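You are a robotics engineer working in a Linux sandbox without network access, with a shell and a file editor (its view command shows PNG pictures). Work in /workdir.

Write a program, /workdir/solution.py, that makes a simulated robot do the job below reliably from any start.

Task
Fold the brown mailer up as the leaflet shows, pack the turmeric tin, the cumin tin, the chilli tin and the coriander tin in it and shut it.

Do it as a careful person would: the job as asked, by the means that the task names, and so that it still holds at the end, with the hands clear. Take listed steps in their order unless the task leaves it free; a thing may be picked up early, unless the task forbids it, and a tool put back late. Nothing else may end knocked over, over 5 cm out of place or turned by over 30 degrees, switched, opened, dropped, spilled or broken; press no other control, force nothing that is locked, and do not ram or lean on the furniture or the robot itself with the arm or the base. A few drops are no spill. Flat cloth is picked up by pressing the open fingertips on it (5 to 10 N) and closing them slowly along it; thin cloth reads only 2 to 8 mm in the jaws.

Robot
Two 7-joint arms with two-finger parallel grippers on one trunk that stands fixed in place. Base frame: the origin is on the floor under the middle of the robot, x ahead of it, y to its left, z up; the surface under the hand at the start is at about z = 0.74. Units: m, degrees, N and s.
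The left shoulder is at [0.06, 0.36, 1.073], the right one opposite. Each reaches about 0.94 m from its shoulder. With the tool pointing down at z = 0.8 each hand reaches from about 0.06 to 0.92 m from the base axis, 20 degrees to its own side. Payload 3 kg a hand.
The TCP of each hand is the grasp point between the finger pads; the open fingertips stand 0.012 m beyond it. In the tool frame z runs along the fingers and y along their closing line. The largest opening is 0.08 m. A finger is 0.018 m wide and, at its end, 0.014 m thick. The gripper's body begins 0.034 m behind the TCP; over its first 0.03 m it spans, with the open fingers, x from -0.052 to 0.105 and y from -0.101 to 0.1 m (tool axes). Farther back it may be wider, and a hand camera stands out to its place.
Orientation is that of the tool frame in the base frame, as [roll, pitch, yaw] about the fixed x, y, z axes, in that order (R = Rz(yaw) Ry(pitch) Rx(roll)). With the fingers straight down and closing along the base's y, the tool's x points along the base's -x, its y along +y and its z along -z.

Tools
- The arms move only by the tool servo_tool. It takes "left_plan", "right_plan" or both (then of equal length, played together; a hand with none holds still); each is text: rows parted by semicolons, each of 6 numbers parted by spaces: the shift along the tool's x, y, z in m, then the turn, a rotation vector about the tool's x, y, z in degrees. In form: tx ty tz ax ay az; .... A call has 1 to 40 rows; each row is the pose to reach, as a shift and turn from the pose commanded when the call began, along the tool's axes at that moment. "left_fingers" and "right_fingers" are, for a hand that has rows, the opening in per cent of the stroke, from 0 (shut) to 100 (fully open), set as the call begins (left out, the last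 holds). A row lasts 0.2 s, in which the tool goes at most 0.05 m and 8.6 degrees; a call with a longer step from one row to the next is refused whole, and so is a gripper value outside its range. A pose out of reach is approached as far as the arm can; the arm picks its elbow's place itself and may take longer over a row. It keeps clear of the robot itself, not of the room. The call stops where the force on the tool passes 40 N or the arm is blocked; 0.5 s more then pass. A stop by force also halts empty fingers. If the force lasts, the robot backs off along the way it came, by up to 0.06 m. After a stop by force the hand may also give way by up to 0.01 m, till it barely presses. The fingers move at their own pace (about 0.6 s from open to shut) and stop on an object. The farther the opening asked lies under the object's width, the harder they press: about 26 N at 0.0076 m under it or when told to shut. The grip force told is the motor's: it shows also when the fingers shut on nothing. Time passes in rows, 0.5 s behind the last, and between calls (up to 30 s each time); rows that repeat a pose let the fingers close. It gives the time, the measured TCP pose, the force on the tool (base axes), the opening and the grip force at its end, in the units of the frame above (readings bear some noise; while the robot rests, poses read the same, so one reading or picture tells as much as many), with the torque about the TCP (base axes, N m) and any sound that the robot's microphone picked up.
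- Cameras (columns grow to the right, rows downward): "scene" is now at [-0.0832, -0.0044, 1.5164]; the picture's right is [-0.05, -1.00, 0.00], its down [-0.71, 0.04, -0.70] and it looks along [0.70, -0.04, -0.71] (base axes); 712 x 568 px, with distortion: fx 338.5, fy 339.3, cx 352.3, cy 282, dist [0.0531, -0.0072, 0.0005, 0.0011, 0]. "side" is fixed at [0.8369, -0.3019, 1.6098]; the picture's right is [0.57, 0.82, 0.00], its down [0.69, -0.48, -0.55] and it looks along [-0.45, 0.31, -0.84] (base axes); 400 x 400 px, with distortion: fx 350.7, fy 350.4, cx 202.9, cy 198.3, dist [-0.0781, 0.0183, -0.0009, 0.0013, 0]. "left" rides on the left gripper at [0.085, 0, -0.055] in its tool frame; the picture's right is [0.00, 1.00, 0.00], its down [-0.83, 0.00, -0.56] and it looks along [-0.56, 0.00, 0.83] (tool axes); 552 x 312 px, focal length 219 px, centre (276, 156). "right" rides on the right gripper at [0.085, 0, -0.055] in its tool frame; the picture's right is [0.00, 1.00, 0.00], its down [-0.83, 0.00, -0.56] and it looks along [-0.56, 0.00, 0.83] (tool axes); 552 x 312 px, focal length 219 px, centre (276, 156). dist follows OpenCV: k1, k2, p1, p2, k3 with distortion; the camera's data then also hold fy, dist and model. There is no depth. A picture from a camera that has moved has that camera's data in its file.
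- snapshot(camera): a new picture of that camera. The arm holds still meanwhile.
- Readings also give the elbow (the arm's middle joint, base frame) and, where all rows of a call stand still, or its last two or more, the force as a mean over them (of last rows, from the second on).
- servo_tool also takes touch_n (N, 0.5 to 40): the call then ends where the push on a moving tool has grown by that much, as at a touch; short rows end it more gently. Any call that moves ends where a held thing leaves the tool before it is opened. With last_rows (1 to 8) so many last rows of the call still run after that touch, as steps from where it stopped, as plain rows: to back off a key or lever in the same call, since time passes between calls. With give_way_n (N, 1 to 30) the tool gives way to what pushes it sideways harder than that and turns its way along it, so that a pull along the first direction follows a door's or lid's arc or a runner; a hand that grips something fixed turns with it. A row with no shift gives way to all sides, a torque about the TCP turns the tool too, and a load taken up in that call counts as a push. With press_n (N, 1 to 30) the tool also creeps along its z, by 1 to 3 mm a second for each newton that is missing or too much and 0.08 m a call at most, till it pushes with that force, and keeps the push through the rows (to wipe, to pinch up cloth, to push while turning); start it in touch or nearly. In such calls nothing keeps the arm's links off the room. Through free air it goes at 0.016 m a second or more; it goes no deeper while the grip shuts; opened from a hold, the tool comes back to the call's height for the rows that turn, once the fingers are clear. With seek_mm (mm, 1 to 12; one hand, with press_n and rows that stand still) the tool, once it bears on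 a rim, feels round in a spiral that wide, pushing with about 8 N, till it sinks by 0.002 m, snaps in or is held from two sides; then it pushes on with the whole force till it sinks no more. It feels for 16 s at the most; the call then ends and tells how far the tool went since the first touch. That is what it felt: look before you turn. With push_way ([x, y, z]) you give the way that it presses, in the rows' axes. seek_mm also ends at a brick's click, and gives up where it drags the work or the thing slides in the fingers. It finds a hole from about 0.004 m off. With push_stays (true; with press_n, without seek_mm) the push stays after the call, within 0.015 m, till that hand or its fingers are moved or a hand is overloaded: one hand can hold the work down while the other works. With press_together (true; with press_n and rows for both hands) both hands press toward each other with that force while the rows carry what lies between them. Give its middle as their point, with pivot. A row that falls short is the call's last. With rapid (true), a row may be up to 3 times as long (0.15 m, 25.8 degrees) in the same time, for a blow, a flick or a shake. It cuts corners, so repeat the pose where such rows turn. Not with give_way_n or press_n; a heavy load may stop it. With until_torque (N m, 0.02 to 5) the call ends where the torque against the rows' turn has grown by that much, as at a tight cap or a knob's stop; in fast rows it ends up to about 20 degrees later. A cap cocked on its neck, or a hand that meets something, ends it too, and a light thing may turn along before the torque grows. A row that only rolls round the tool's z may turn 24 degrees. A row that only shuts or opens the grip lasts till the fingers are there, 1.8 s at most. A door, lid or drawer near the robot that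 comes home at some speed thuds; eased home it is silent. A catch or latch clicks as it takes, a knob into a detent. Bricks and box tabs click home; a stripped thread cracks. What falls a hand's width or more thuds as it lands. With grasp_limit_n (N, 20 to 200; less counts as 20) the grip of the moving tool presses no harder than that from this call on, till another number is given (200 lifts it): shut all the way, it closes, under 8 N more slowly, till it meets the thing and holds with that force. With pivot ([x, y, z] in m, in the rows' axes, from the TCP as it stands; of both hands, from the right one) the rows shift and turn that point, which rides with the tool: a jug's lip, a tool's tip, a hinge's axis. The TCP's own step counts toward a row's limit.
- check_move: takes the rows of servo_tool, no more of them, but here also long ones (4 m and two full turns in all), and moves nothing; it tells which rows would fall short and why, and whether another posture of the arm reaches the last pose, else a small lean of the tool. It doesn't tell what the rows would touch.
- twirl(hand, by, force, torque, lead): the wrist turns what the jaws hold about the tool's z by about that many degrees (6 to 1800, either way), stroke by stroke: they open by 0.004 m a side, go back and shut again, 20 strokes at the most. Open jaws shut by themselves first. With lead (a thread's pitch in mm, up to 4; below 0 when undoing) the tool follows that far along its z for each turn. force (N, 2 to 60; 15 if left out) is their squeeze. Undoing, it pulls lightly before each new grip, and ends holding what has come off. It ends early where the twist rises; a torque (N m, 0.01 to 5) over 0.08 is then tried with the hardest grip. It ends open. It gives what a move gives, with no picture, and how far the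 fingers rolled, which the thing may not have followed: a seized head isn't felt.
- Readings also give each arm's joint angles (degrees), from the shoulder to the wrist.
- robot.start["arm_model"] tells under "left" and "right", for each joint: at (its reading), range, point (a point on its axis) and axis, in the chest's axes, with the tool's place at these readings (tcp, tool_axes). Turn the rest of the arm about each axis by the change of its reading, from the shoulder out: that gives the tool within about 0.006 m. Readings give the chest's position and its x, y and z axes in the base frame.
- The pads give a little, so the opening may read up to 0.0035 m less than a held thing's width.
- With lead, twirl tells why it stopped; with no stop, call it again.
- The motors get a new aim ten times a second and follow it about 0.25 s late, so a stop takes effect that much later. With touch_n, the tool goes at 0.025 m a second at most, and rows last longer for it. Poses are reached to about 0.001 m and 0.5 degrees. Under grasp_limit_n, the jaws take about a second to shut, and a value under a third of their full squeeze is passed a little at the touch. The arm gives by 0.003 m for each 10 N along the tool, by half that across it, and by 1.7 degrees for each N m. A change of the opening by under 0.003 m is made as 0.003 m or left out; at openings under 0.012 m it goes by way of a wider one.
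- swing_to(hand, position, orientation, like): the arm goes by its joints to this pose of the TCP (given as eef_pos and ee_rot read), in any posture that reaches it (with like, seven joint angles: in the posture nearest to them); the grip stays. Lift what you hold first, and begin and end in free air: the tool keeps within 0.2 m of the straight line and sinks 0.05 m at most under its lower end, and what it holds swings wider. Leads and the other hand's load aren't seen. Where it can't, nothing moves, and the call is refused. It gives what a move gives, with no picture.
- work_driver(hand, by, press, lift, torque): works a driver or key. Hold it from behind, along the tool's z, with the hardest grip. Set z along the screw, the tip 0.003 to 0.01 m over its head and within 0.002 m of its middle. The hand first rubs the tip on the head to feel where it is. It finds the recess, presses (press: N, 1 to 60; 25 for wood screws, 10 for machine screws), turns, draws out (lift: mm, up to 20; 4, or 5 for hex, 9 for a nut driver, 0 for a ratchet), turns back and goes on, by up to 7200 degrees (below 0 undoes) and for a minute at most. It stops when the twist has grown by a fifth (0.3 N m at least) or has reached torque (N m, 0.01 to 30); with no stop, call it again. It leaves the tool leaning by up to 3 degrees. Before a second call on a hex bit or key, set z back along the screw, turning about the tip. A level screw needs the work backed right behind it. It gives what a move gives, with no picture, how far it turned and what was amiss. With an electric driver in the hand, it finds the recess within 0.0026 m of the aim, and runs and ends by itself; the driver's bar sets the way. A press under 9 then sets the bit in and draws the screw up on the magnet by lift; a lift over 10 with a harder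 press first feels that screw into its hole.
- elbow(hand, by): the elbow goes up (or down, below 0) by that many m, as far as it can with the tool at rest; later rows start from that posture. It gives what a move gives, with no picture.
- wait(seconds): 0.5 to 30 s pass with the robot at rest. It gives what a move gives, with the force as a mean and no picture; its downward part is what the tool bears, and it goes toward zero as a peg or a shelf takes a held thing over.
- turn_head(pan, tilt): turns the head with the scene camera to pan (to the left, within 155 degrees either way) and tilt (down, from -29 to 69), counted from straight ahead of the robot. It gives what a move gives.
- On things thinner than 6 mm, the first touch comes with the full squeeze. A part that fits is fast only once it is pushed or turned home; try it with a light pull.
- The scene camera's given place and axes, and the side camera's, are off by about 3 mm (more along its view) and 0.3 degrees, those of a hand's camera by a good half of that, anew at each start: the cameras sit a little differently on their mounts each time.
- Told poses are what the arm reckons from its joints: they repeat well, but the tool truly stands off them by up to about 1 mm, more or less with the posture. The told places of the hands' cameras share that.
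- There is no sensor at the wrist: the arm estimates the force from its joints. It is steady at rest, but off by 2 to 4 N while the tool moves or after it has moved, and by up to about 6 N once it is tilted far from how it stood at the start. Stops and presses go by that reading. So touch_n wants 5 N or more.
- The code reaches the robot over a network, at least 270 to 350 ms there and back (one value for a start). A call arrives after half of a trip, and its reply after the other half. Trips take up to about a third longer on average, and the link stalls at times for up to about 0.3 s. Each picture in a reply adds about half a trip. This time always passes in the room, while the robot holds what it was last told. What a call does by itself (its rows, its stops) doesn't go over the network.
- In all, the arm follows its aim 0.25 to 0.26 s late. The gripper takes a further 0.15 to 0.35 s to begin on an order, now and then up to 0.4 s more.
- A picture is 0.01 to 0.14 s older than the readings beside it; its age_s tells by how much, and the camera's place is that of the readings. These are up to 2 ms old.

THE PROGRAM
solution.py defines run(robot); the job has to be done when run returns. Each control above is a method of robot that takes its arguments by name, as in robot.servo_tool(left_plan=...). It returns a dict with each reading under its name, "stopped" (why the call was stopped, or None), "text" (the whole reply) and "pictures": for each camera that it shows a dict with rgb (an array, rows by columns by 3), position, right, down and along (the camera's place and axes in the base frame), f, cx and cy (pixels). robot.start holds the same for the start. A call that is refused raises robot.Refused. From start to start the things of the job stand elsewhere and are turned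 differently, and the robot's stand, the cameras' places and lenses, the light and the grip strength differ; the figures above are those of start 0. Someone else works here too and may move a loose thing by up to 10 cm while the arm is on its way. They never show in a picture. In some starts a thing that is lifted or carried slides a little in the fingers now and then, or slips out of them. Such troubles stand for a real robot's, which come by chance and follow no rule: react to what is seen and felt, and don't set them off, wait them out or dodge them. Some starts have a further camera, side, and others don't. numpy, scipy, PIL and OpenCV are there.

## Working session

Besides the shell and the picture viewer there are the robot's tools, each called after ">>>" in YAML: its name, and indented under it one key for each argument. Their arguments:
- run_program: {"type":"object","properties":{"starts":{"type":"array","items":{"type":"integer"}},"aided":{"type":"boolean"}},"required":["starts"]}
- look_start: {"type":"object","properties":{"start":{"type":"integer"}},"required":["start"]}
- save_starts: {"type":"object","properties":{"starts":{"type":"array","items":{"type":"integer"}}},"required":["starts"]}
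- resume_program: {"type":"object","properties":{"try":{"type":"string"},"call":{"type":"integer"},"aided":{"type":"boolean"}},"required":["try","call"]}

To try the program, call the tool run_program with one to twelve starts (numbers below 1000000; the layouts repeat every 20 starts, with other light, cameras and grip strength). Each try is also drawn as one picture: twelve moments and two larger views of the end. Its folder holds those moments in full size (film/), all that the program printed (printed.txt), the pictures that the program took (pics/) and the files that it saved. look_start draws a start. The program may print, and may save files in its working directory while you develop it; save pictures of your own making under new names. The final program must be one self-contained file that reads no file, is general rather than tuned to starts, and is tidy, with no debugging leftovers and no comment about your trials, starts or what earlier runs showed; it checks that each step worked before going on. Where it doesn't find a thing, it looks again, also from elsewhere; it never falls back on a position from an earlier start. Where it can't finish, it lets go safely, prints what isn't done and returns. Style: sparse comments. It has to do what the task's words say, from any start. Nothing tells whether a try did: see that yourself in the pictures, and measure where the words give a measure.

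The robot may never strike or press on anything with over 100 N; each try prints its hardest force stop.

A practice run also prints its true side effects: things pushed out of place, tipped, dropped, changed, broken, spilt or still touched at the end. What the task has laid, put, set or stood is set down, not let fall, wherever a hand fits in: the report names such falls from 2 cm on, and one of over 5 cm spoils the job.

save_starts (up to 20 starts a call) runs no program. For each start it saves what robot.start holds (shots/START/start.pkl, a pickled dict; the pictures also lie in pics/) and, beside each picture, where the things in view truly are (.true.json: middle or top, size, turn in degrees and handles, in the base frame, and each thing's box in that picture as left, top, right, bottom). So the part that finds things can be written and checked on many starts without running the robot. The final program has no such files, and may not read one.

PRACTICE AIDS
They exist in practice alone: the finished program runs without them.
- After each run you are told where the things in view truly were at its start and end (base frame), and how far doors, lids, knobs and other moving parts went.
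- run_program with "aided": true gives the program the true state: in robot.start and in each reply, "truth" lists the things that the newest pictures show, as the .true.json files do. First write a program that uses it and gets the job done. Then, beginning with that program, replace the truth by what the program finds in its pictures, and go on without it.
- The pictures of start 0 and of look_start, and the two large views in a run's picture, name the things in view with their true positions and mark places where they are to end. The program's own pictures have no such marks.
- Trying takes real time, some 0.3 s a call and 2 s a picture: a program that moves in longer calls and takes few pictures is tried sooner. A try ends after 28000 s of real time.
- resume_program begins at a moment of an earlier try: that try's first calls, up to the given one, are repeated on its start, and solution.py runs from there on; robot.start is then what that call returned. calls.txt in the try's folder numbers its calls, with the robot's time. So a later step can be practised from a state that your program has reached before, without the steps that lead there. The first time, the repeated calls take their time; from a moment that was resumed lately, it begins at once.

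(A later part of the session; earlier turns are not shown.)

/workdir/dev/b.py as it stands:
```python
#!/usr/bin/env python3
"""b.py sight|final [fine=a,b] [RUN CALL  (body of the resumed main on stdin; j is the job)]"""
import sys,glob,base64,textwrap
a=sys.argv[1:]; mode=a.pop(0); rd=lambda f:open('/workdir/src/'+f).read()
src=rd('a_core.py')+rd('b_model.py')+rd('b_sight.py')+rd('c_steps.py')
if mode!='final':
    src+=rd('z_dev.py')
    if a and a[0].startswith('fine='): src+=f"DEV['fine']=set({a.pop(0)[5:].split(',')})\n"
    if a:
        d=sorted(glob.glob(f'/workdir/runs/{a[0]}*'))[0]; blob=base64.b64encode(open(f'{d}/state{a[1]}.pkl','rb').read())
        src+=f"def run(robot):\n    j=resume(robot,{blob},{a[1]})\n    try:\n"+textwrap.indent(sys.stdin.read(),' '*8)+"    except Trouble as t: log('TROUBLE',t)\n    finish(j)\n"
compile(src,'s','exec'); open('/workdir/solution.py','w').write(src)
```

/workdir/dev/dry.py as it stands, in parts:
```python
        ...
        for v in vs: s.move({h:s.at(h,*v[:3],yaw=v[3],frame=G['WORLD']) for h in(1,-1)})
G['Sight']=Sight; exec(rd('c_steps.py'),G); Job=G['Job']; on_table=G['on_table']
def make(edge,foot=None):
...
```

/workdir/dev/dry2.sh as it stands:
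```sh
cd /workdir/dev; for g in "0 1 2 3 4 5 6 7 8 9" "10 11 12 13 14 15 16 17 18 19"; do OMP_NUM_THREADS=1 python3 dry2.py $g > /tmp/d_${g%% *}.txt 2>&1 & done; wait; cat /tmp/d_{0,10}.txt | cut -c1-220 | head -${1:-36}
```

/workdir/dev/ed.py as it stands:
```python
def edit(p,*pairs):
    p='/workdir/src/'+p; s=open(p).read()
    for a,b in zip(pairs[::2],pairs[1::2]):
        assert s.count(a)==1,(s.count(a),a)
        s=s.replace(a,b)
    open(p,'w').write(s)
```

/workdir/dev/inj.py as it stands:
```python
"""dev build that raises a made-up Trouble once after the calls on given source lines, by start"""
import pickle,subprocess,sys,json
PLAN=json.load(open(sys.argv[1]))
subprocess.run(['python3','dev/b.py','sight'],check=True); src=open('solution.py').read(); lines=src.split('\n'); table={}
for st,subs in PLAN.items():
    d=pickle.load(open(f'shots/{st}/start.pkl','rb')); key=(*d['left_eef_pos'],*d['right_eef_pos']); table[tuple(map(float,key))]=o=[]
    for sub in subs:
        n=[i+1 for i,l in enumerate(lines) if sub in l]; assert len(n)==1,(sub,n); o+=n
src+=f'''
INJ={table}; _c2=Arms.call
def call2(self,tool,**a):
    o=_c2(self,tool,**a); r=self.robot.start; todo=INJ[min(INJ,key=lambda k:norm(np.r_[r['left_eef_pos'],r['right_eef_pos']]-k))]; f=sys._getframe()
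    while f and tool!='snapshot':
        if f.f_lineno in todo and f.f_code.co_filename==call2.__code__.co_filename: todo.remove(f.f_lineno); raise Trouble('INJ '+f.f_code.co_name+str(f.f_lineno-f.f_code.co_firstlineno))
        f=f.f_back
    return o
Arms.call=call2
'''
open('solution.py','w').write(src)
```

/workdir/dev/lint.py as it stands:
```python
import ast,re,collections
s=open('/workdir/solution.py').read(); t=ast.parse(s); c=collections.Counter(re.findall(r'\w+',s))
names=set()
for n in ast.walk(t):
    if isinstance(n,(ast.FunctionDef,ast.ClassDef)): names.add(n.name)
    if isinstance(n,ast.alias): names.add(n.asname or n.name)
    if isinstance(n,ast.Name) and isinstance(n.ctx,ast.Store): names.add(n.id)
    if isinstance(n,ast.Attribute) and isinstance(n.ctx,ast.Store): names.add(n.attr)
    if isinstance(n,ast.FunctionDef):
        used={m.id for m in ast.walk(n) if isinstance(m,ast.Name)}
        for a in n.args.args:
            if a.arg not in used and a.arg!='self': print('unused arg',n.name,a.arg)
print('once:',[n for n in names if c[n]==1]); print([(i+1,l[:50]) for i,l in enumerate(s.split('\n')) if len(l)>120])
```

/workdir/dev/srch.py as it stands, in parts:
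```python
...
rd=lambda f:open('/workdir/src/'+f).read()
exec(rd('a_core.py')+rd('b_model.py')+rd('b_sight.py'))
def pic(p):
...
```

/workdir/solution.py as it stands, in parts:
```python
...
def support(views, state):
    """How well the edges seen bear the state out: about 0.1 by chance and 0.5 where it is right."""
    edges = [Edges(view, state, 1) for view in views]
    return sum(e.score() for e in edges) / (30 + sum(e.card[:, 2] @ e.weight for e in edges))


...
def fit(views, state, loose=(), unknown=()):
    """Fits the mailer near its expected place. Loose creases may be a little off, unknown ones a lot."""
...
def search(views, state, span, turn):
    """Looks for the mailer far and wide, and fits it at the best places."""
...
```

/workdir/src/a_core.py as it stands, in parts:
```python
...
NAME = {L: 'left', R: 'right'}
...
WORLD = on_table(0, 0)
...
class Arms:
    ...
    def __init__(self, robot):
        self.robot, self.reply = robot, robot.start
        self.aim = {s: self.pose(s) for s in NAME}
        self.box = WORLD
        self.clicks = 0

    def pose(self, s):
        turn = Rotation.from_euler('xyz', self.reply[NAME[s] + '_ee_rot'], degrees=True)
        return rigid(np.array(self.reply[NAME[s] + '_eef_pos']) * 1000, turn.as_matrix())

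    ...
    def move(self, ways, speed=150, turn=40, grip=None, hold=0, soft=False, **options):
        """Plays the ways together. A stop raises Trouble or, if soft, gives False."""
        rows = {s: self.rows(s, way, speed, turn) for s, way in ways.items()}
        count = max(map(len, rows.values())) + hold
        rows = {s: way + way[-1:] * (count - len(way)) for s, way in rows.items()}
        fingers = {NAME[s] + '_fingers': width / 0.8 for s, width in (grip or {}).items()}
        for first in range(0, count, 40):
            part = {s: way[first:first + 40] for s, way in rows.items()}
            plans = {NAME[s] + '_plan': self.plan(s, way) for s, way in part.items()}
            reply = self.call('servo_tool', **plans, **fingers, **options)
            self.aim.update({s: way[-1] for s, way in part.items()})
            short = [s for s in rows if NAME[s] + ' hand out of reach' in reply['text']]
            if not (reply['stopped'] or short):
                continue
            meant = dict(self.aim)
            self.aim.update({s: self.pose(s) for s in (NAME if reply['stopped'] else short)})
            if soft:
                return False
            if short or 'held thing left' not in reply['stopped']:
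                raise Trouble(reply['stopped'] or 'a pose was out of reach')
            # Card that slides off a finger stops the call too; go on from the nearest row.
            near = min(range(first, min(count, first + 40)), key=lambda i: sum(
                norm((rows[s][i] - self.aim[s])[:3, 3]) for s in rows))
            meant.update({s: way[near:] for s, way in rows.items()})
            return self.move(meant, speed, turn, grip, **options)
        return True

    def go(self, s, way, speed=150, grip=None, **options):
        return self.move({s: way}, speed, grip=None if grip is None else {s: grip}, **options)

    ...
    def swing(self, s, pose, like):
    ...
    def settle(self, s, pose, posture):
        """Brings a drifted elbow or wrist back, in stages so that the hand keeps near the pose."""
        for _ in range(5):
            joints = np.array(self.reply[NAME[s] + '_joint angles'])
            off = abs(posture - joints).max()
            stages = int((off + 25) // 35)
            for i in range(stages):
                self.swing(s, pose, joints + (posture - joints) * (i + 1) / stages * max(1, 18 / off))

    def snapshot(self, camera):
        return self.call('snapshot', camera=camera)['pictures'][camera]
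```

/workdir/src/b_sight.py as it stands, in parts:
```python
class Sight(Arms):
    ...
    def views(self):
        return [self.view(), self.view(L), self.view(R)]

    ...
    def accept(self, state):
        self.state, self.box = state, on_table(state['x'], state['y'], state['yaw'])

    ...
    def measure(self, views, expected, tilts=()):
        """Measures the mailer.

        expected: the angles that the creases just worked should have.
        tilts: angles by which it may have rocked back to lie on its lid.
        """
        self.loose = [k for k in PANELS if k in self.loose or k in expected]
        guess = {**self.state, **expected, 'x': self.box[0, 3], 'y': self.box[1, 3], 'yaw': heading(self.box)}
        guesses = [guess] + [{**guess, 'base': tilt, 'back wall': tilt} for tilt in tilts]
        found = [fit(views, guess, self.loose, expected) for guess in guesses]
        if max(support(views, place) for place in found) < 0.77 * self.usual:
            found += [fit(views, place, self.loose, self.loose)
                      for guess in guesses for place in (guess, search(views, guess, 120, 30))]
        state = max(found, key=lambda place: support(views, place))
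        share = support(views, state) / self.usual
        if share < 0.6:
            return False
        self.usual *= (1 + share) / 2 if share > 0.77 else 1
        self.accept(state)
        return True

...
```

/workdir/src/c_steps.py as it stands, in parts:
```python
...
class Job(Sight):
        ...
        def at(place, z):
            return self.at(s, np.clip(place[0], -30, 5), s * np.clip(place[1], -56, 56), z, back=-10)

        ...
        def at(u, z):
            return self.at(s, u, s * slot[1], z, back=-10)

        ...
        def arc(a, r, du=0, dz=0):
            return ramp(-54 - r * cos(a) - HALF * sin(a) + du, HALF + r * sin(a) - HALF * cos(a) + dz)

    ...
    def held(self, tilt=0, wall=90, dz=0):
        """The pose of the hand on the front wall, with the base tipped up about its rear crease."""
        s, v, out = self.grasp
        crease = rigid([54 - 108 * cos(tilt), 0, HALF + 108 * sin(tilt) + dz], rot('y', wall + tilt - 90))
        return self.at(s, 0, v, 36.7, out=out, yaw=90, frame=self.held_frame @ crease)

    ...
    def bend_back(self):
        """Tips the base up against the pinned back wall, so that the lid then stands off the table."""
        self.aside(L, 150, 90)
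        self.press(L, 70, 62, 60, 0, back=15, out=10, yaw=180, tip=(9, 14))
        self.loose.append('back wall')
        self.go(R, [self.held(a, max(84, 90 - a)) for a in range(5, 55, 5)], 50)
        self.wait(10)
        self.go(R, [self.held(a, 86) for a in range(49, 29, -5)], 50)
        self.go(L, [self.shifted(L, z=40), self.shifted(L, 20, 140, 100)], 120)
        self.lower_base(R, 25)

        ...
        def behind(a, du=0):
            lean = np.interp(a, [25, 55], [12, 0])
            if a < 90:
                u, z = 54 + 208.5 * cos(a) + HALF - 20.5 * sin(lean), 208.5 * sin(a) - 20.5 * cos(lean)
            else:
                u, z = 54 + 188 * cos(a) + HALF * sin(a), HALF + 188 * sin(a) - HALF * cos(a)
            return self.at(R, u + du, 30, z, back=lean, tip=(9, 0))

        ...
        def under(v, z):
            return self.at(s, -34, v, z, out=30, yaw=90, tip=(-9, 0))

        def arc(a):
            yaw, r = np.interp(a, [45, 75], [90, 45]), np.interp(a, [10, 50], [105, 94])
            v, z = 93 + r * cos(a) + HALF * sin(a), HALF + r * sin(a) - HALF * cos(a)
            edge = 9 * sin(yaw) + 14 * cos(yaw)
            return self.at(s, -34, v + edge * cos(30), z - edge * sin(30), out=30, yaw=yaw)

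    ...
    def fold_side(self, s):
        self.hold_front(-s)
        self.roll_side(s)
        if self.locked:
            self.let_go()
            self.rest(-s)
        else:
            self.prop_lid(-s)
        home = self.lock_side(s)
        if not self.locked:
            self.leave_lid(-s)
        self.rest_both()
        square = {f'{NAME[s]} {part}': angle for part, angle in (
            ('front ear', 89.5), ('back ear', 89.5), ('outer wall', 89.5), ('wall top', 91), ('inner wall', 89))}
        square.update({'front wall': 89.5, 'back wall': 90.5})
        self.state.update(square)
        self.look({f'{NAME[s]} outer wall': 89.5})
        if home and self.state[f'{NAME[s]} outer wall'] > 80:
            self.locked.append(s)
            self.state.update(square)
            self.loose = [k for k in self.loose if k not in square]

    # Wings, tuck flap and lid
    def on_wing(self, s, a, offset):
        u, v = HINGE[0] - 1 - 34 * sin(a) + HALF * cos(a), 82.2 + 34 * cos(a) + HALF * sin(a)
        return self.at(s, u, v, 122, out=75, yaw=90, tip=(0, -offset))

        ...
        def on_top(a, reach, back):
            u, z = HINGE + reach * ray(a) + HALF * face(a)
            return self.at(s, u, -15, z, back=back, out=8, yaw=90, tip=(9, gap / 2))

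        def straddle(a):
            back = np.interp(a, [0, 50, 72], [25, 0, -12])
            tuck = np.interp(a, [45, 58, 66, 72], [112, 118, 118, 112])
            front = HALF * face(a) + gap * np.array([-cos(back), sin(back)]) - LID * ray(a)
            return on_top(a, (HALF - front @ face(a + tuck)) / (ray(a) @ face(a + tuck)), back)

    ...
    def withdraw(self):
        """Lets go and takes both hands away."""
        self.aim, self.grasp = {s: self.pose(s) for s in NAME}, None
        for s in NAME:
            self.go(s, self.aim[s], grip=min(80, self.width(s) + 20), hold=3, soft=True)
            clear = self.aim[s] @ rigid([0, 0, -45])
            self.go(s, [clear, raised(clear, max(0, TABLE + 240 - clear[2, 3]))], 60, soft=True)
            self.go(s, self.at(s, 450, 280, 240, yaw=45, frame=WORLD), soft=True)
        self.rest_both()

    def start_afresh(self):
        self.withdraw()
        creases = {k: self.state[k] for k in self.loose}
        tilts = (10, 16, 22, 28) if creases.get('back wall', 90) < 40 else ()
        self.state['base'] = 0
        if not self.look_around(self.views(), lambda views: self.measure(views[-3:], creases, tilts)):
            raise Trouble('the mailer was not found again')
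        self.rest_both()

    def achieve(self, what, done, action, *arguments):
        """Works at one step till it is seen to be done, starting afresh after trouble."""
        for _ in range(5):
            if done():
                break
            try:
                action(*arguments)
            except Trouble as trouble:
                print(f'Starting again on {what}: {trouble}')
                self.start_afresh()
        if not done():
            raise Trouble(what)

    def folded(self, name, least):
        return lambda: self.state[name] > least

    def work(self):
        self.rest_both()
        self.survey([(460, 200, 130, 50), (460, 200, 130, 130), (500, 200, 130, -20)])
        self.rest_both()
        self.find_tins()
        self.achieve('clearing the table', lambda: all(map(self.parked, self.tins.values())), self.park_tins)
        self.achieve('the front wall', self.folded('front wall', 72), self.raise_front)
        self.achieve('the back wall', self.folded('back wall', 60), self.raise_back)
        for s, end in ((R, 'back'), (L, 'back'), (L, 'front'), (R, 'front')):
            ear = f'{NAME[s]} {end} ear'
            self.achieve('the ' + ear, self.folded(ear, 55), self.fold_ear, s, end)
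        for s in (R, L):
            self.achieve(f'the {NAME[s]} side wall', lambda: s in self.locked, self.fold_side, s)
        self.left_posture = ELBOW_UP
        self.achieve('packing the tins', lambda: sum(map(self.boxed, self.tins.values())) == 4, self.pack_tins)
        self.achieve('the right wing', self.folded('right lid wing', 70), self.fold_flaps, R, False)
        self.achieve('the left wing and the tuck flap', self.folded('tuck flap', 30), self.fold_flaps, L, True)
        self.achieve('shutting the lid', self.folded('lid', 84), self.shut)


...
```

View /tmp/a.png

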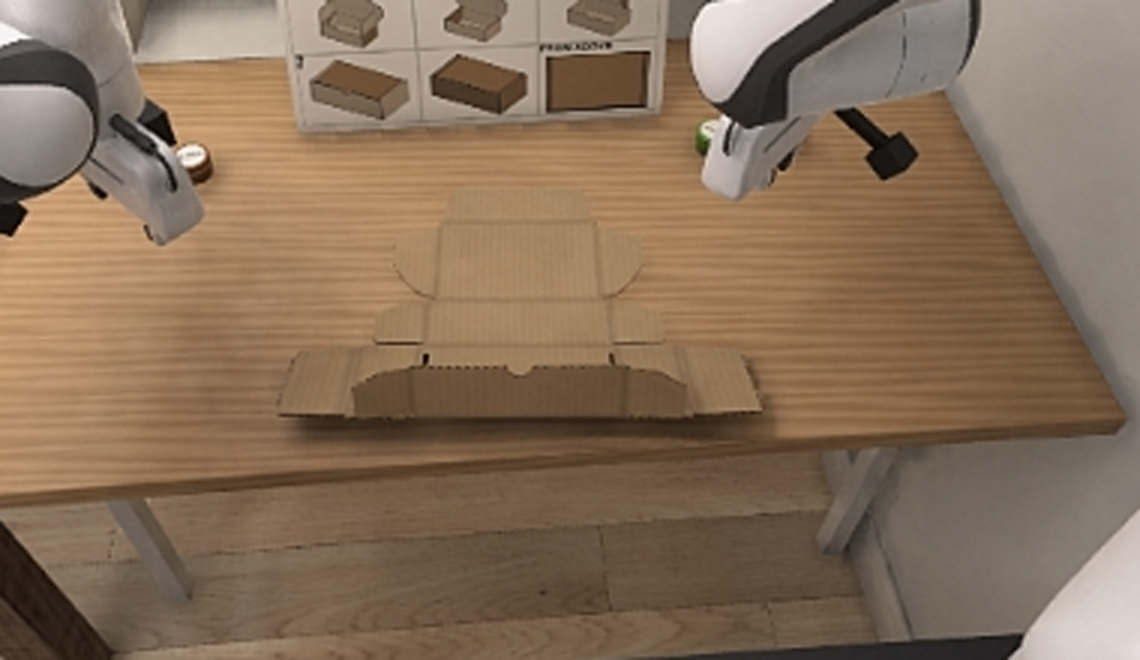

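```bash
cd /workdir && cat > /tmp/e3.py <<'EOF'
import sys; sys.path.insert(0,'/workdir/dev')
from ed import edit
edit('b_sight.py',
'''        """
        self.loose = [k''',
'''        """
        def share(state):
            return support(views, state) / self.usual

        def best(unknown):
            return max((fit(views, guess, self.loose, unknown) for guess in guesses), key=share)

        self.loose = [k''',
"""        found = [fit(views, guess, self.loose, expected) for guess in guesses]
        if max(support(views, place) for place in found) < 0.77 * self.usual:
            found += [fit(views, place, self.loose, self.loose)
                      for guess in guesses for place in (guess, search(views, guess, 120, 30))]
        state = max(found, key=lambda place: support(views, place))
        share = support(views, state) / self.usual
        if share < 0.6:
            return False
        self.usual *= (1 + share) / 2 if share > 0.77 else 1
        self.accept(state)
""",
"""        found = best(expected)
        if share(found) < 0.77:
            guesses += [search(views, guess, 120, 30) for guess in guesses]
            found = best(expected)
        if share(found) < 0.77:
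            found = max(found, best(self.loose), key=share)
        if share(found) < 0.6:
            return False
        if share(found) > 0.77:
            self.usual *= (1 + share(found)) / 2
        self.accept(found)
""")
edit('a_core.py',
"""        self.box = WORLD
        self.clicks = 0
""","""        self.box, self.busy, self.clicks = WORLD, R, 0
""",
"""        rows = {s: self.rows(s, way, speed, turn) for s, way in ways.items()}
""","""        self.busy = list(ways)[-1]
        rows = {s: self.rows(s, way, speed, turn) for s, way in ways.items()}
""",
"""                self.swing(s, pose, joints + (posture - joints) * (i + 1) / stages * max(1, 18 / off))
""","""                self.swing(s, pose, joints + (posture - joints) * (i + 1) / stages * max(1, 18 / off))
        if norm((self.pose(s) - pose)[:3, 3]) > 3:
            self.swing(s, pose, np.array(self.reply[NAME[s] + '_joint angles']))
""")
edit('c_steps.py',
"        self.loose.append('back wall')\n","",
'''        """Lets go and takes both hands away."""
        self.aim, self.grasp = {s: self.pose(s) for s in NAME}, None
        for s in NAME:
''','''        """Lets go and takes both hands away, the one that steadies the mailer last."""
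        self.grasp = None
        for s in (self.busy, -self.busy):
''',
"""    def start_afresh(self):
        self.withdraw()
        creases = {k: self.state[k] for k in self.loose}
        tilts = (10, 16, 22, 28) if creases.get('back wall', 90) < 40 else ()
""","""    def start_afresh(self, creases):
        self.withdraw()
        angles = {k: self.state[k] for k in creases}
        tilts = (10, 16, 22, 28) if angles.get('back wall', 90) < 40 else ()
""",
"self.measure(views[-3:], creases, tilts)","self.measure(views[-3:], angles, tilts)",
'''    def achieve(self, what, done, action, *arguments):
        """Works at one step till it is seen to be done, starting afresh after trouble."""
''','''    def achieve(self, what, done, action, *arguments, creases=()):
        """Works at one step till it is seen to be done. After trouble, the creases named are measured anew."""
''',
"                self.start_afresh()\n","                self.start_afresh(creases)\n",
"self.raise_back)\n","self.raise_back, creases=['back wall'])\n",
"""        self.achieve('the left wing and the tuck flap', self.folded('tuck flap', 30), self.fold_flaps, L, True)
        self.achieve('shutting the lid', self.folded('lid', 84), self.shut)
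""","""        flaps = ['tuck flap', 'left lid wing']
        self.achieve('the left wing and the tuck flap', self.folded('tuck flap', 30), self.fold_flaps, L, True,
                     creases=flaps)
        self.achieve('shutting the lid', self.folded('lid', 84), self.shut, creases=['lid', *flaps])
""")
EOF
python3 /tmp/e3.py
cat > /tmp/inj.json <<'EOF'
{"302":["[self.held(a, max(84, 90 - a)) for a in range(5, 55, 5)]","[arc(a) for a in range(10, 81, 5)]"],
 "305":["[behind(a, -1) for a in range(14, 50, 4)]","self.go(s, at(19), 20)"],
 "308":["[self.held(a, 86) for a in range(49, 29, -5)]","[at(a, 40, 35) for a in range(0, 91, 15)]"],
 "309":["[at(a) for a in range(-5, 126, 10)]","self.go(s, [under(222, 13), under(201, 13)], 40)","[straddle(a) for a in np.linspace(first, 72, 19)]"],
 "310":["[at(a) for a in range(-10, 161, 10)]","self.go(s, self.on_wing(s, a, width / 2)","[on_top(a, 82, -5) for a in (82, 87, 91.5)]"]}
EOF
python3 dev/inj.py /tmp/inj.json && python3 -m py_compile solution.py
```

```text
(no output)
```

>>> run_program:
  starts: [302,305,308,309,310]
  aided: true

```text
start 302: the program ran to its end; ended at 1225 s after 561 calls; force stops 0; side effects: none; picture: runs/098_start302/film.png
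truly, at the start (base frame, m): brown mailer middle [0.437, -0.029, 0.741], turned -69.0 degrees; turmeric tin middle [0.637, 0.194, 0.753], turned -175.0 degrees; brown mailer inside top [0.441, -0.028, 0.743], turned -69.0 degrees; cumin tin middle [0.678, 0.316, 0.753], turned -153.0 degrees; chilli tin middle [0.443, -0.312, 0.753], turned -141.0 degrees; coriander tin middle [0.567, -0.274, 0.753], turned 99.0 degrees; brown mailer right inner wall middle [0.501, -0.2, 0.741], turned to 0.0 degrees (shut 90.0, open 0.0); brown mailer right wall top middle [0.491, -0.172, 0.741], turned to 0.0 degrees (shut 90.0, open 0.0); brown mailer right outer wall middle [0.48, -0.143, 0.741], turned to -0.0 degrees (shut 90.0, open 0.0); brown mailer right back ear middle [0.552, -0.108, 0.741], turned to 0.0 degrees (shut 90.0, open 0.0); brown mailer left lid wing middle [0.553, 0.123, 0.741], turned to 0.0 degrees (shut 90.0, open 0.0); brown mailer right front ear middle [0.402, -0.164, 0.741], turned to -0.0 degrees (shut 90.0, open 0.0); brown mailer right lid wing middle [0.625, -0.068, 0.741], turned to 0.0 degrees (shut 90.0, open 0.0); brown mailer left back ear middle [0.472, 0.105, 0.741], turned to 0.0 degrees (shut 90.0, open 0.0); brown mailer tuck flap middle [0.66, 0.054, 0.741], turned to -0.0 degrees (shut 90.0, open 0.0); brown mailer lid middle [0.588, 0.027, 0.741], turned to -0.0 degrees (shut 90.0, open 0.0)
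truly, at the end (base frame, m): brown mailer middle [0.508, 0.003, 0.741], turned -87.0 degrees; turmeric tin middle [0.49, 0.033, 0.756], turned -141.0 degrees; brown mailer inside top [0.512, 0.004, 0.743], turned -87.0 degrees; cumin tin middle [0.533, 0.037, 0.756], turned -143.0 degrees; chilli tin middle [0.493, -0.027, 0.756], turned -168.0 degrees; coriander tin middle [0.537, -0.025, 0.756], turned 59.0 degrees; brown mailer left wall top middle [0.504, 0.093, 0.797], turned to 89.9 degrees (shut 90.0, open 0.0); brown mailer right wall top middle [0.513, -0.087, 0.796], turned to 91.1 degrees (shut 90.0, open 0.0); brown mailer left outer wall middle [0.504, 0.097, 0.769], turned to 89.5 degrees (shut 90.0, open 0.0); brown mailer left back ear middle [0.534, 0.095, 0.767], turned to 89.5 degrees (shut 90.0, open 0.0); brown mailer left lid wing middle [0.504, 0.086, 0.776], turned to 88.8 degrees (shut 90.0, open 0.0); brown mailer left inner wall middle [0.504, 0.09, 0.77], turned to 89.4 degrees (shut 90.0, open 0.0); brown mailer right outer wall middle [0.513, -0.09, 0.769], turned to 89.5 degrees (shut 90.0, open 0.0); brown mailer left front ear middle [0.473, 0.092, 0.768], turned to 89.5 degrees (shut 90.0, open 0.0); brown mailer right front ear middle [0.482, -0.088, 0.768], turned to 89.5 degrees (shut 90.0, open 0.0); brown mailer right lid wing middle [0.512, -0.079, 0.776], turned to 88.8 degrees (shut 90.0, open 0.0)
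truly, parts that move: brown mailer right inner wall turns from 90 (shut) to 0 (open) degrees: 0 at the start, 0 to 112.1 on the way, 88.2 at the end; brown mailer right wall top turns from 90 (shut) to 0 (open) degrees: 0 at the start, 0 to 92.6 on the way, 91.1 at the end; brown mailer right outer wall turns from 90 (shut) to 0 (open) degrees: -0 at the start, -0 to 90.5 on the way, 89.5 at the end; brown mailer right back ear turns from 90 (shut) to 0 (open) degrees: 0 at the start, -1.2 to 124.5 on the way, 89.5 at the end; brown mailer left lid wing turns from 90 (shut) to 0 (open) degrees: 0 at the start, 0 to 172 on the way, 88.8 at the end; brown mailer right front ear turns from 90 (shut) to 0 (open) degrees: -0 at the start, -18.5 to 159.2 on the way, 89.5 at the end; brown mailer right lid wing turns from 90 (shut) to 0 (open) degrees: 0 at the start, -0.4 to 163.5 on the way, 88.8 at the end; brown mailer left back ear turns from 90 (shut) to 0 (open) degrees: 0 at the start, -4.2 to 123.6 on the way, 89.5 at the end
Starting again on the back wall: INJ bend_back4
Starting again on the right side wall: INJ roll_side23

start 305: the program ran to its end; ended at 1576 s after 713 calls; force stops 2, the hardest at 42 N; side effects: none; picture: runs/098_start305/film.png
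truly, at the start (base frame, m): brown mailer middle [0.503, -0.003, 0.741], turned -68.0 degrees; turmeric tin middle [0.523, 0.265, 0.753], turned -58.0 degrees; brown mailer inside top [0.507, -0.001, 0.743], turned -68.0 degrees; cumin tin middle [0.729, 0.201, 0.753], turned -92.0 degrees; chilli tin middle [0.509, -0.301, 0.753], turned -46.0 degrees; coriander tin middle [0.702, -0.249, 0.753], turned 69.0 degrees; brown mailer left back ear middle [0.536, 0.133, 0.741], turned to 0.0 degrees (shut 90.0, open 0.0); brown mailer left lid wing middle [0.616, 0.152, 0.741], turned to 0.0 degrees (shut 90.0, open 0.0); brown mailer right inner wall middle [0.571, -0.172, 0.741], turned to 0.0 degrees (shut 90.0, open 0.0); brown mailer left inner wall middle [0.436, 0.167, 0.741], turned to 0.0 degrees (shut 90.0, open 0.0); brown mailer left wall top middle [0.447, 0.138, 0.741], turned to 0.0 degrees (shut 90.0, open 0.0); brown mailer right wall top middle [0.56, -0.144, 0.741], turned to 0.0 degrees (shut 90.0, open 0.0); brown mailer left outer wall middle [0.459, 0.11, 0.741], turned to -0.0 degrees (shut 90.0, open 0.0); brown mailer right outer wall middle [0.548, -0.115, 0.741], turned to -0.0 degrees (shut 90.0, open 0.0); brown mailer right back ear middle [0.62, -0.078, 0.741], turned to 0.0 degrees (shut 90.0, open 0.0); brown mailer lid middle [0.653, 0.057, 0.741], turned to -0.0 degrees (shut 90.0, open 0.0)
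truly, at the end (base frame, m): brown mailer middle [0.472, 0.024, 0.741], turned -82.0 degrees; turmeric tin middle [0.718, 0.37, 0.753], turned -41.0 degrees; brown mailer inside top [0.476, 0.025, 0.743], turned -82.0 degrees; cumin tin middle [0.718, 0.29, 0.753], turned -77.0 degrees; chilli tin middle [0.716, -0.37, 0.753], turned -61.0 degrees; coriander tin middle [0.717, -0.29, 0.753], turned 54.0 degrees; brown mailer left lid wing middle [0.525, 0.135, 0.849], turned to 0.0 degrees (shut 90.0, open 0.0); brown mailer left inner wall middle [0.447, 0.205, 0.742], turned to 0.1 degrees (shut 90.0, open 0.0); brown mailer right inner wall middle [0.493, -0.128, 0.783], turned to 61.3 degrees (shut 90.0, open 0.0); brown mailer left wall top middle [0.451, 0.175, 0.742], turned to 0.2 degrees (shut 90.0, open 0.0); brown mailer left back ear middle [0.494, 0.125, 0.771], turned to 72.7 degrees (shut 90.0, open 0.0); brown mailer right wall top middle [0.492, -0.125, 0.754], turned to 15.2 degrees (shut 90.0, open 0.0); brown mailer left outer wall middle [0.455, 0.144, 0.742], turned to 0.1 degrees (shut 90.0, open 0.0); brown mailer right lid wing middle [0.554, -0.067, 0.849], turned to -1.5 degrees (shut 90.0, open 0.0); brown mailer left front ear middle [0.426, 0.111, 0.77], turned to 85.4 degrees (shut 90.0, open 0.0); brown mailer right outer wall middle [0.488, -0.095, 0.747], turned to 11.7 degrees (shut 90.0, open 0.0)
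truly, parts that move: brown mailer left back ear turns from 90 (shut) to 0 (open) degrees: 0 at the start, -3.7 to 125.1 on the way, 72.7 at the end; brown mailer left lid wing turns from 90 (shut) to 0 (open) degrees: 0 at the start, 0 to 0.6 on the way, 0 at the end; brown mailer right inner wall turns from 90 (shut) to 0 (open) degrees: 0 at the start, 0 to 115.5 on the way, 61.3 at the end; brown mailer left inner wall turns from 90 (shut) to 0 (open) degrees: 0 at the start, 0 to 0.3 on the way, 0.1 at the end; brown mailer left wall top turns from 90 (shut) to 0 (open) degrees: 0 at the start, -0.1 to 0.5 on the way, 0.2 at the end; brown mailer right wall top turns from 90 (shut) to 0 (open) degrees: 0 at the start, -1 to 92.3 on the way, 15.2 at the end; brown mailer left outer wall turns from 90 (shut) to 0 (open) degrees: -0 at the start, -0.2 to 4.8 on the way, 0.1 at the end; brown mailer right outer wall turns from 90 (shut) to 0 (open) degrees: -0 at the start, -0.4 to 90.5 on the way, 11.7 at the end
Starting again on the back wall: INJ push_back12
Starting again on the right side wall: INJ lock_side20
Starting again on the right side wall: stopped in row 1 (right hand): the force on the tool passed its limit at 40 N (the readings are from after the stop); the commanded pose is now the measured one
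Starting again on the right side wall: stopped in row 1 (right hand): the force on the tool passed its limit at 42 N (the readings are from after the stop); the commanded pose is now the measured one
Not done, with all that follows it: the right side wall

start 308: the program ran to its end; ended at 1235 s after 547 calls; force stops 0; side effects: none; picture: runs/098_start308/film.png
truly, at the start (base frame, m): brown mailer middle [0.36, -0.059, 0.741], turned -74.0 degrees; turmeric tin middle [0.498, 0.28, 0.753], turned 157.0 degrees; brown mailer inside top [0.363, -0.058, 0.743], turned -74.0 degrees; cumin tin middle [0.472, 0.191, 0.753], turned 104.0 degrees; chilli tin middle [0.506, -0.215, 0.753], turned -12.0 degrees; coriander tin middle [0.645, -0.335, 0.753], turned -128.0 degrees; leaflet middle [0.735, -0.014, 0.887], turned -89.0 degrees; brown mailer right inner wall middle [0.409, -0.235, 0.741], turned to 0.0 degrees (shut 90.0, open 0.0); brown mailer left lid wing middle [0.488, 0.083, 0.741], turned to 0.0 degrees (shut 90.0, open 0.0); brown mailer right wall top middle [0.401, -0.205, 0.741], turned to 0.0 degrees (shut 90.0, open 0.0); brown mailer right back ear middle [0.467, -0.147, 0.741], turned to 0.0 degrees (shut 90.0, open 0.0); brown mailer tuck flap middle [0.589, 0.005, 0.741], turned to -0.0 degrees (shut 90.0, open 0.0); brown mailer right lid wing middle [0.543, -0.114, 0.741], turned to 0.0 degrees (shut 90.0, open 0.0); brown mailer right outer wall middle [0.392, -0.176, 0.741], turned to -0.0 degrees (shut 90.0, open 0.0); brown mailer left back ear middle [0.406, 0.072, 0.741], turned to 0.0 degrees (shut 90.0, open 0.0); brown mailer lid middle [0.515, -0.016, 0.741], turned to -0.0 degrees (shut 90.0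, open 0.0)
truly, at the end (base frame, m): brown mailer middle [0.487, 0.004, 0.741], turned -82.0 degrees; turmeric tin middle [0.509, 0.039, 0.756], turned -158.0 degrees; brown mailer inside top [0.491, 0.005, 0.743], turned -82.0 degrees; cumin tin middle [0.464, 0.031, 0.756], turned 143.0 degrees; chilli tin middle [0.473, -0.029, 0.756], turned -34.0 degrees; coriander tin middle [0.516, -0.022, 0.756], turned -138.0 degrees; brown mailer left wall top middle [0.474, 0.093, 0.797], turned to 90.5 degrees (shut 90.0, open 0.0); brown mailer right wall top middle [0.5, -0.085, 0.797], turned to 90.0 degrees (shut 90.0, open 0.0); brown mailer left back ear middle [0.504, 0.098, 0.767], turned to 89.5 degrees (shut 90.0, open 0.0); brown mailer left outer wall middle [0.474, 0.097, 0.769], turned to 89.5 degrees (shut 90.0, open 0.0); brown mailer right outer wall middle [0.501, -0.088, 0.769], turned to 89.5 degrees (shut 90.0, open 0.0); brown mailer left lid wing middle [0.475, 0.086, 0.776], turned to 88.8 degrees (shut 90.0, open 0.0); brown mailer left inner wall middle [0.475, 0.09, 0.769], turned to 88.8 degrees (shut 90.0, open 0.0); brown mailer right front ear middle [0.47, -0.089, 0.768], turned to 89.5 degrees (shut 90.0, open 0.0); brown mailer right lid wing middle [0.499, -0.077, 0.776], turned to 88.8 degrees (shut 90.0, open 0.0); brown mailer right inner wall middle [0.5, -0.081, 0.77], turned to 89.3 degrees (shut 90.0, open 0.0)
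truly, parts that move: brown mailer right inner wall turns from 90 (shut) to 0 (open) degrees: 0 at the start, 0 to 110 on the way, 89.3 at the end; brown mailer left lid wing turns from 90 (shut) to 0 (open) degrees: 0 at the start, -0.1 to 172 on the way, 88.8 at the end; brown mailer right wall top turns from 90 (shut) to 0 (open) degrees: 0 at the start, 0 to 91.6 on the way, 90 at the end; brown mailer right back ear turns from 90 (shut) to 0 (open) degrees: 0 at the start, -1.2 to 125.5 on the way, 89.5 at the end; brown mailer tuck flap turns from 90 (shut) to 0 (open) degrees: -0 at the start, -1.1 to 114.9 on the way, 90 at the end; brown mailer right lid wing turns from 90 (shut) to 0 (open) degrees: 0 at the start, -0.2 to 162.3 on the way, 88.8 at the end; brown mailer right outer wall turns from 90 (shut) to 0 (open) degrees: -0 at the start, -0 to 90.5 on the way, 89.5 at the end; brown mailer left back ear turns from 90 (shut) to 0 (open) degrees: 0 at the start, -4.1 to 124.9 on the way, 89.5 at the end
Starting again on the back wall: INJ bend_back6
Starting again on the left wing and the tuck flap: INJ crease_tuck6
Starting again on the left wing and the tuck flap: the tuck flap is not in the jaws

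start 309: the program ran to its end; ended at 1330 s after 627 calls; force stops 2, the hardest at 40 N; side effects: none; picture: runs/098_start309/film.png
truly, at the start (base frame, m): brown mailer middle [0.376, -0.033, 0.741], turned -93.0 degrees; turmeric tin middle [0.501, 0.253, 0.753], turned 15.0 degrees; brown mailer inside top [0.38, -0.033, 0.743], turned -93.0 degrees; cumin tin middle [0.441, 0.323, 0.753], turned -22.0 degrees; chilli tin middle [0.611, -0.28, 0.753], turned 93.0 degrees; coriander tin middle [0.36, -0.298, 0.753], turned 11.0 degrees; brown mailer right lid wing middle [0.532, -0.144, 0.741], turned to 0.0 degrees (shut 90.0, open 0.0); brown mailer right back ear middle [0.449, -0.151, 0.741], turned to 0.0 degrees (shut 90.0, open 0.0); leaflet middle [0.724, -0.015, 0.887], turned -89.0 degrees; brown mailer tuck flap middle [0.613, -0.047, 0.741], turned to -0.0 degrees (shut 90.0, open 0.0); brown mailer lid middle [0.537, -0.042, 0.741], turned to -0.0 degrees (shut 90.0, open 0.0); brown mailer right inner wall middle [0.365, -0.214, 0.741], turned to 0.0 degrees (shut 90.0, open 0.0); brown mailer right wall top middle [0.367, -0.184, 0.741], turned to 0.0 degrees (shut 90.0, open 0.0); brown mailer right outer wall middle [0.369, -0.153, 0.741], turned to -0.0 degrees (shut 90.0, open 0.0); brown mailer back wall middle [0.458, -0.037, 0.741], turned to -0.0 degrees (shut 90.0, open 0.0); leaflet middle [0.882, -0.275, 0.885], turned 90.0 degrees
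truly, at the end (base frame, m): brown mailer middle [0.508, 0.004, 0.741], turned -88.0 degrees; turmeric tin middle [0.534, 0.034, 0.756], turned 58.0 degrees; brown mailer inside top [0.512, 0.004, 0.743], turned -88.0 degrees; cumin tin middle [0.487, 0.034, 0.756], turned 9.0 degrees; chilli tin middle [0.534, -0.025, 0.756], turned 59.0 degrees; coriander tin middle [0.488, -0.027, 0.756], turned -17.0 degrees; brown mailer left wall top middle [0.506, 0.094, 0.797], turned to 90.4 degrees (shut 90.0, open 0.0); brown mailer right wall top middle [0.511, -0.086, 0.797], turned to 90.3 degrees (shut 90.0, open 0.0); brown mailer left outer wall middle [0.506, 0.097, 0.769], turned to 89.5 degrees (shut 90.0, open 0.0); brown mailer left back ear middle [0.535, 0.095, 0.767], turned to 89.5 degrees (shut 90.0, open 0.0); brown mailer left lid wing middle [0.505, 0.086, 0.776], turned to 88.8 degrees (shut 90.0, open 0.0); brown mailer left inner wall middle [0.506, 0.09, 0.769], turned to 88.9 degrees (shut 90.0, open 0.0); brown mailer right outer wall middle [0.511, -0.09, 0.769], turned to 89.5 degrees (shut 90.0, open 0.0); brown mailer left front ear middle [0.475, 0.093, 0.768], turned to 89.5 degrees (shut 90.0, open 0.0); brown mailer right lid wing middle [0.511, -0.079, 0.776], turned to 88.8 degrees (shut 90.0, open 0.0); brown mailer right back ear middle [0.541, -0.085, 0.767], turned to 89.5 degrees (shut 90.0, open 0.0)
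truly, parts that move: brown mailer right lid wing turns from 90 (shut) to 0 (open) degrees: 0 at the start, 0 to 161.7 on the way, 88.8 at the end; brown mailer right back ear turns from 90 (shut) to 0 (open) degrees: 0 at the start, -1.2 to 124.7 on the way, 89.5 at the end; brown mailer tuck flap turns from 90 (shut) to 0 (open) degrees: -0 at the start, -2 to 115.7 on the way, 90.6 at the end; brown mailer lid turns from 90 (shut) to 0 (open) degrees: -0 at the start, -0.2 to 89 on the way, 89 at the end; brown mailer right inner wall turns from 90 (shut) to 0 (open) degrees: 0 at the start, 0 to 110.5 on the way, 88.9 at the end; brown mailer right wall top turns from 90 (shut) to 0 (open) degrees: 0 at the start, 0 to 93.3 on the way, 90.3 at the end; brown mailer right outer wall turns from 90 (shut) to 0 (open) degrees: -0 at the start, -0 to 90.5 on the way, 89.5 at the end; brown mailer back wall turns from 90 (shut) to 0 (open) degrees: -0 at the start, -0 to 91.4 on the way, 91.3 at the end
Starting again on the right back ear: INJ fold_back_ear10
Starting again on the right side wall: INJ roll_side19
Starting again on shutting the lid: INJ shut_lid16
Starting again on shutting the lid: stopped in row 22 (right hand): the force on the tool passed its limit at 40 N (the readings are from after the stop); the commanded pose is now the measured one
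Starting again on shutting the lid: stopped in row 11 (right hand): the force on the tool passed its limit at 40 N (the readings are from after the stop); the commanded pose is now the measured one

start 310: the program ran to its end; ended at 1224 s after 585 calls; force stops 0; side effects: none; picture: runs/098_start310/film.png
truly, at the start (base frame, m): brown mailer middle [0.447, -0.077, 0.741], turned -100.0 degrees; turmeric tin middle [0.622, 0.212, 0.753], turned 113.0 degrees; brown mailer inside top [0.451, -0.078, 0.743], turned -100.0 degrees; cumin tin middle [0.631, 0.131, 0.753], turned -14.0 degrees; chilli tin middle [0.653, -0.272, 0.753], turned -138.0 degrees; coriander tin middle [0.449, -0.352, 0.753], turned 64.0 degrees; brown mailer right inner wall middle [0.416, -0.257, 0.741], turned to 0.0 degrees (shut 90.0, open 0.0); brown mailer right wall top middle [0.421, -0.227, 0.741], turned to 0.0 degrees (shut 90.0, open 0.0); brown mailer right back ear middle [0.507, -0.203, 0.741], turned to 0.0 degrees (shut 90.0, open 0.0); brown mailer right outer wall middle [0.427, -0.197, 0.741], turned to -0.0 degrees (shut 90.0, open 0.0); brown mailer right lid wing middle [0.59, -0.205, 0.741], turned to 0.0 degrees (shut 90.0, open 0.0); brown mailer left inner wall middle [0.478, 0.102, 0.741], turned to 0.0 degrees (shut 90.0, open 0.0); brown mailer left wall top middle [0.473, 0.072, 0.741], turned to 0.0 degrees (shut 90.0, open 0.0); brown mailer left back ear middle [0.545, 0.021, 0.741], turned to 0.0 degrees (shut 90.0, open 0.0); brown mailer left outer wall middle [0.468, 0.042, 0.741], turned to -0.0 degrees (shut 90.0, open 0.0); brown mailer right front ear middle [0.349, -0.176, 0.741], turned to -0.0 degrees (shut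 90.0, open 0.0)
truly, at the end (base frame, m): brown mailer middle [0.508, 0.004, 0.741], turned -88.0 degrees; turmeric tin middle [0.488, 0.033, 0.756], turned 146.0 degrees; brown mailer inside top [0.512, 0.004, 0.743], turned -88.0 degrees; cumin tin middle [0.533, 0.035, 0.756], turned 35.0 degrees; chilli tin middle [0.535, -0.024, 0.756], turned 171.0 degrees; coriander tin middle [0.49, -0.027, 0.756], turned 36.0 degrees; brown mailer left wall top middle [0.505, 0.094, 0.796], turned to 90.7 degrees (shut 90.0, open 0.0); brown mailer right wall top middle [0.511, -0.086, 0.797], turned to 90.0 degrees (shut 90.0, open 0.0); brown mailer left outer wall middle [0.505, 0.098, 0.769], turned to 89.5 degrees (shut 90.0, open 0.0); brown mailer left back ear middle [0.535, 0.095, 0.767], turned to 89.5 degrees (shut 90.0, open 0.0); brown mailer left lid wing middle [0.505, 0.087, 0.775], turned to 88.8 degrees (shut 90.0, open 0.0); brown mailer left inner wall middle [0.505, 0.091, 0.769], turned to 88.6 degrees (shut 90.0, open 0.0); brown mailer right outer wall middle [0.511, -0.089, 0.769], turned to 89.5 degrees (shut 90.0, open 0.0); brown mailer left front ear middle [0.474, 0.093, 0.768], turned to 89.5 degrees (shut 90.0, open 0.0); brown mailer right back ear middle [0.541, -0.085, 0.767], turned to 89.5 degrees (shut 90.0, open 0.0); brown mailer right inner wall middle [0.511, -0.082, 0.77], turned to 89.2 degrees (shut 90.0, open 0.0)
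truly, parts that move: brown mailer right inner wall turns from 90 (shut) to 0 (open) degrees: 0 at the start, 0 to 109.9 on the way, 89.2 at the end; brown mailer right wall top turns from 90 (shut) to 0 (open) degrees: 0 at the start, 0 to 94.3 on the way, 90 at the end; brown mailer right back ear turns from 90 (shut) to 0 (open) degrees: 0 at the start, -1.2 to 127.5 on the way, 89.5 at the end; brown mailer right outer wall turns from 90 (shut) to 0 (open) degrees: -0 at the start, -0 to 90.5 on the way, 89.5 at the end; brown mailer right lid wing turns from 90 (shut) to 0 (open) degrees: 0 at the start, 0 to 163.4 on the way, 88.8 at the end; brown mailer left inner wall turns from 90 (shut) to 0 (open) degrees: 0 at the start, 0 to 104.1 on the way, 88.6 at the end; brown mailer left wall top turns from 90 (shut) to 0 (open) degrees: 0 at the start, -0.1 to 99.5 on the way, 90.7 at the end; brown mailer left back ear turns from 90 (shut) to 0 (open) degrees: 0 at the start, -3.8 to 126.4 on the way, 89.5 at the end
Starting again on the left front ear: INJ fold_front_ear5
Starting again on the right wing: INJ fold_wing8
Starting again on shutting the lid: INJ shut_lid18
```

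```bash
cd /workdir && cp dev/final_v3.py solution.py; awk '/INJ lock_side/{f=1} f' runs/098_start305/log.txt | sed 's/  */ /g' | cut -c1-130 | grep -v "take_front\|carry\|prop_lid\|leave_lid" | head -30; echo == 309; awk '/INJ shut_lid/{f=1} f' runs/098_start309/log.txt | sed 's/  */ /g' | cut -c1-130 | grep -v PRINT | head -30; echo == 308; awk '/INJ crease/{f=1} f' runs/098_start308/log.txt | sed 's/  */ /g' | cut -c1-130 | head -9
```

```text
 PRINT 336 Starting again on the right side wall: INJ lock_side20
336 withdraw t767 off[-13.8 0.8 8.8] back=80? rfe=86 row=49 rwt=50 riw=38
<352 row:0/49 rwt:0/50 riw:0/38 >
 [376] roll_side+28 r F[ 0 -2 4] w54.3 back=75? rfe=88 rbe=84 row=76 rwt=12 riw=75 stopped in row 1 (right hand): the force on the
364 roll_side r t814 F38 off[2.5 3. 0.5] 
349 fold_side r t814 F38 off[2.5 3. 0.5] 
 PRINT 376 Starting again on the right side wall: stopped in row 1 (right hand): the force on the tool passed its limit at 40 N (t
376 withdraw t837 off[1.4 2.4 0.4] front=85? rfe=86 rbe=74 row=50 rwt=31 riw=40
<391 rwt:0/31 >
 [415] roll_side+28 r F[ 1 -2 4] w53.6 rfe=89 rbe=85 row=78 rwt=7 riw=76 stopped in row 1 (right hand): the force on the tool pass
403 roll_side r t884 F35 off[2.8 2. 0.5] 
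388 fold_side r t884 F35 off[2.8 2. 0.5] 
 PRINT 415 Starting again on the right side wall: stopped in row 1 (right hand): the force on the tool passed its limit at 42 N (t
415 withdraw t906 off[2.1 1.7 0.3] front=85? back=72? rfe=86 rbe=74 row=50 rwt=25 riw=42
442 roll_side r t954 off[0.8 1.4 0. ] rfe=89 rbe=88 row=85 rwt=31
 [467] lock_side+25 r F[-3 0 3] w9.7 tab 123.1 70.1 tip 21.4 front=78 rfe=68 rbe=77 row=14 rwt=50 riw=54 rlw=-4 stopped in row 6 (
458 lock_side r t1204 F34 off[-10.8 65.6 0.5] back=91 rbe=74 row=6 rwt=16 riw=65 rlw=-1
<565 lid:14/4 row:6/12 rwt:91/16 riw:89/65 err[0.3 2.3 0.1] moved[-10.6 63.5 0.7] 16s >
427 fold_side r t1216 off[0.3 2.3 0.1] 
<568 err[0.8 1.8 0.2] >
<572 front:88/78 rfe:79/68 >
<580 front:91/90 lid:6/3 >
580 roll_side r t1278 back=75? rfe=85 rwt=20
596 lock_side r t1534 F37 off[-28. 21.7 8.3] back=85 rfe=82 rbe=60 rwt=15 riw=61
<702 row:2/12 moved[-28. 21.2 7.8] 14s >
565 fold_side r t1544 
TROUBLE the right side wall
END [472. 24.3 8. ] front=85 back=81 lid=4 tuck=2 lfe=85 lbe=73 low=0 lwt=0 liw=0 llw=0 rfe=82 rbe=60 row=12 rwt=15 riw=61 rlw=-2 
 PRINT 705 Not done, with all that follows it: the right side wall
705 withdraw t1576 
== 309
 [557] withdraw+7 l F[-2 1 2] w64.2 lid=35 tuck=65 llw=88 rlw=85 SHORT 
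 [561] withdraw+8 l F[0 2 2] w64.2 SHORT 
554 withdraw t1171 
 [577] shut_lid+16 l F[ 0 -1 2] w43.8 lid=60 tuck=100 rlw=88 stopped in row 22 (right hand): the force on the tool passed its limi
575 shut_lid l t1193 off[ 7.9 1.2 -0.3] 
572 shut t1193 off[ 7.9 1.2 -0.3] 
577 withdraw t1215 off[ 9.2 1.4 -0.1] lid=36 tuck=66 rlw=85
 [594] shut_lid+16 l F[-1 -1 4] w43.8 lid=48 tuck=86 stopped in row 11 (right hand): the force on the tool passed its limit at 40 
592 shut_lid l t1236 off[7.5 1. 0.7] 
589 shut t1236 off[7.5 1. 0.7] 
594 withdraw t1260 off[10.7 1.4 -0.3] lid=36 tuck=66
610 shut_lid l t1312 off[ 2.7 1.6 -0.5] lid=89 tuck=91 rlw=89
<624 lid:89/89 >
607 shut t1326 
END [508.3 4. 1.5] front=89 back=91 lid=89 tuck=91 lfe=90 lbe=90 low=90 lwt=90 liw=89 llw=89 rfe=90 rbe=90 row=90 rwt=90 riw=89 rl
== 308
 PRINT 489 Starting again on the left wing and the tuck flap: INJ crease_tuck6
489 withdraw t1094 off[10.6 -1.4 0.3] tuck=60 llw=104
<506 llw:113/104 18s >
502 fold_flaps l True t1124 
 PRINT 508 Starting again on the left wing and the tuck flap: the tuck flap is not in the jaws
508 withdraw t1142 
522 ease_wing l t1170 llw=84
<530 llw:87/84 >
530 shut_lid l t1216 off[-12.8 5.2 7.7] back=91 lid=90 tuck=90
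```

```bash
cd /workdir && python3 - <<'EOF'
import sys; sys.path.insert(0,'/workdir/dev')
from ed import edit
edit('c_steps.py',"        for _ in range(5):\n            if done():","        for _ in range(7):\n            if done():")
EOF
python3 dev/b.py final && python3 dev/lint.py && cp solution.py dev/final_v4.py && wc -l solution.py
```

```text
once: ['run']
[]
1435 solution.py
```

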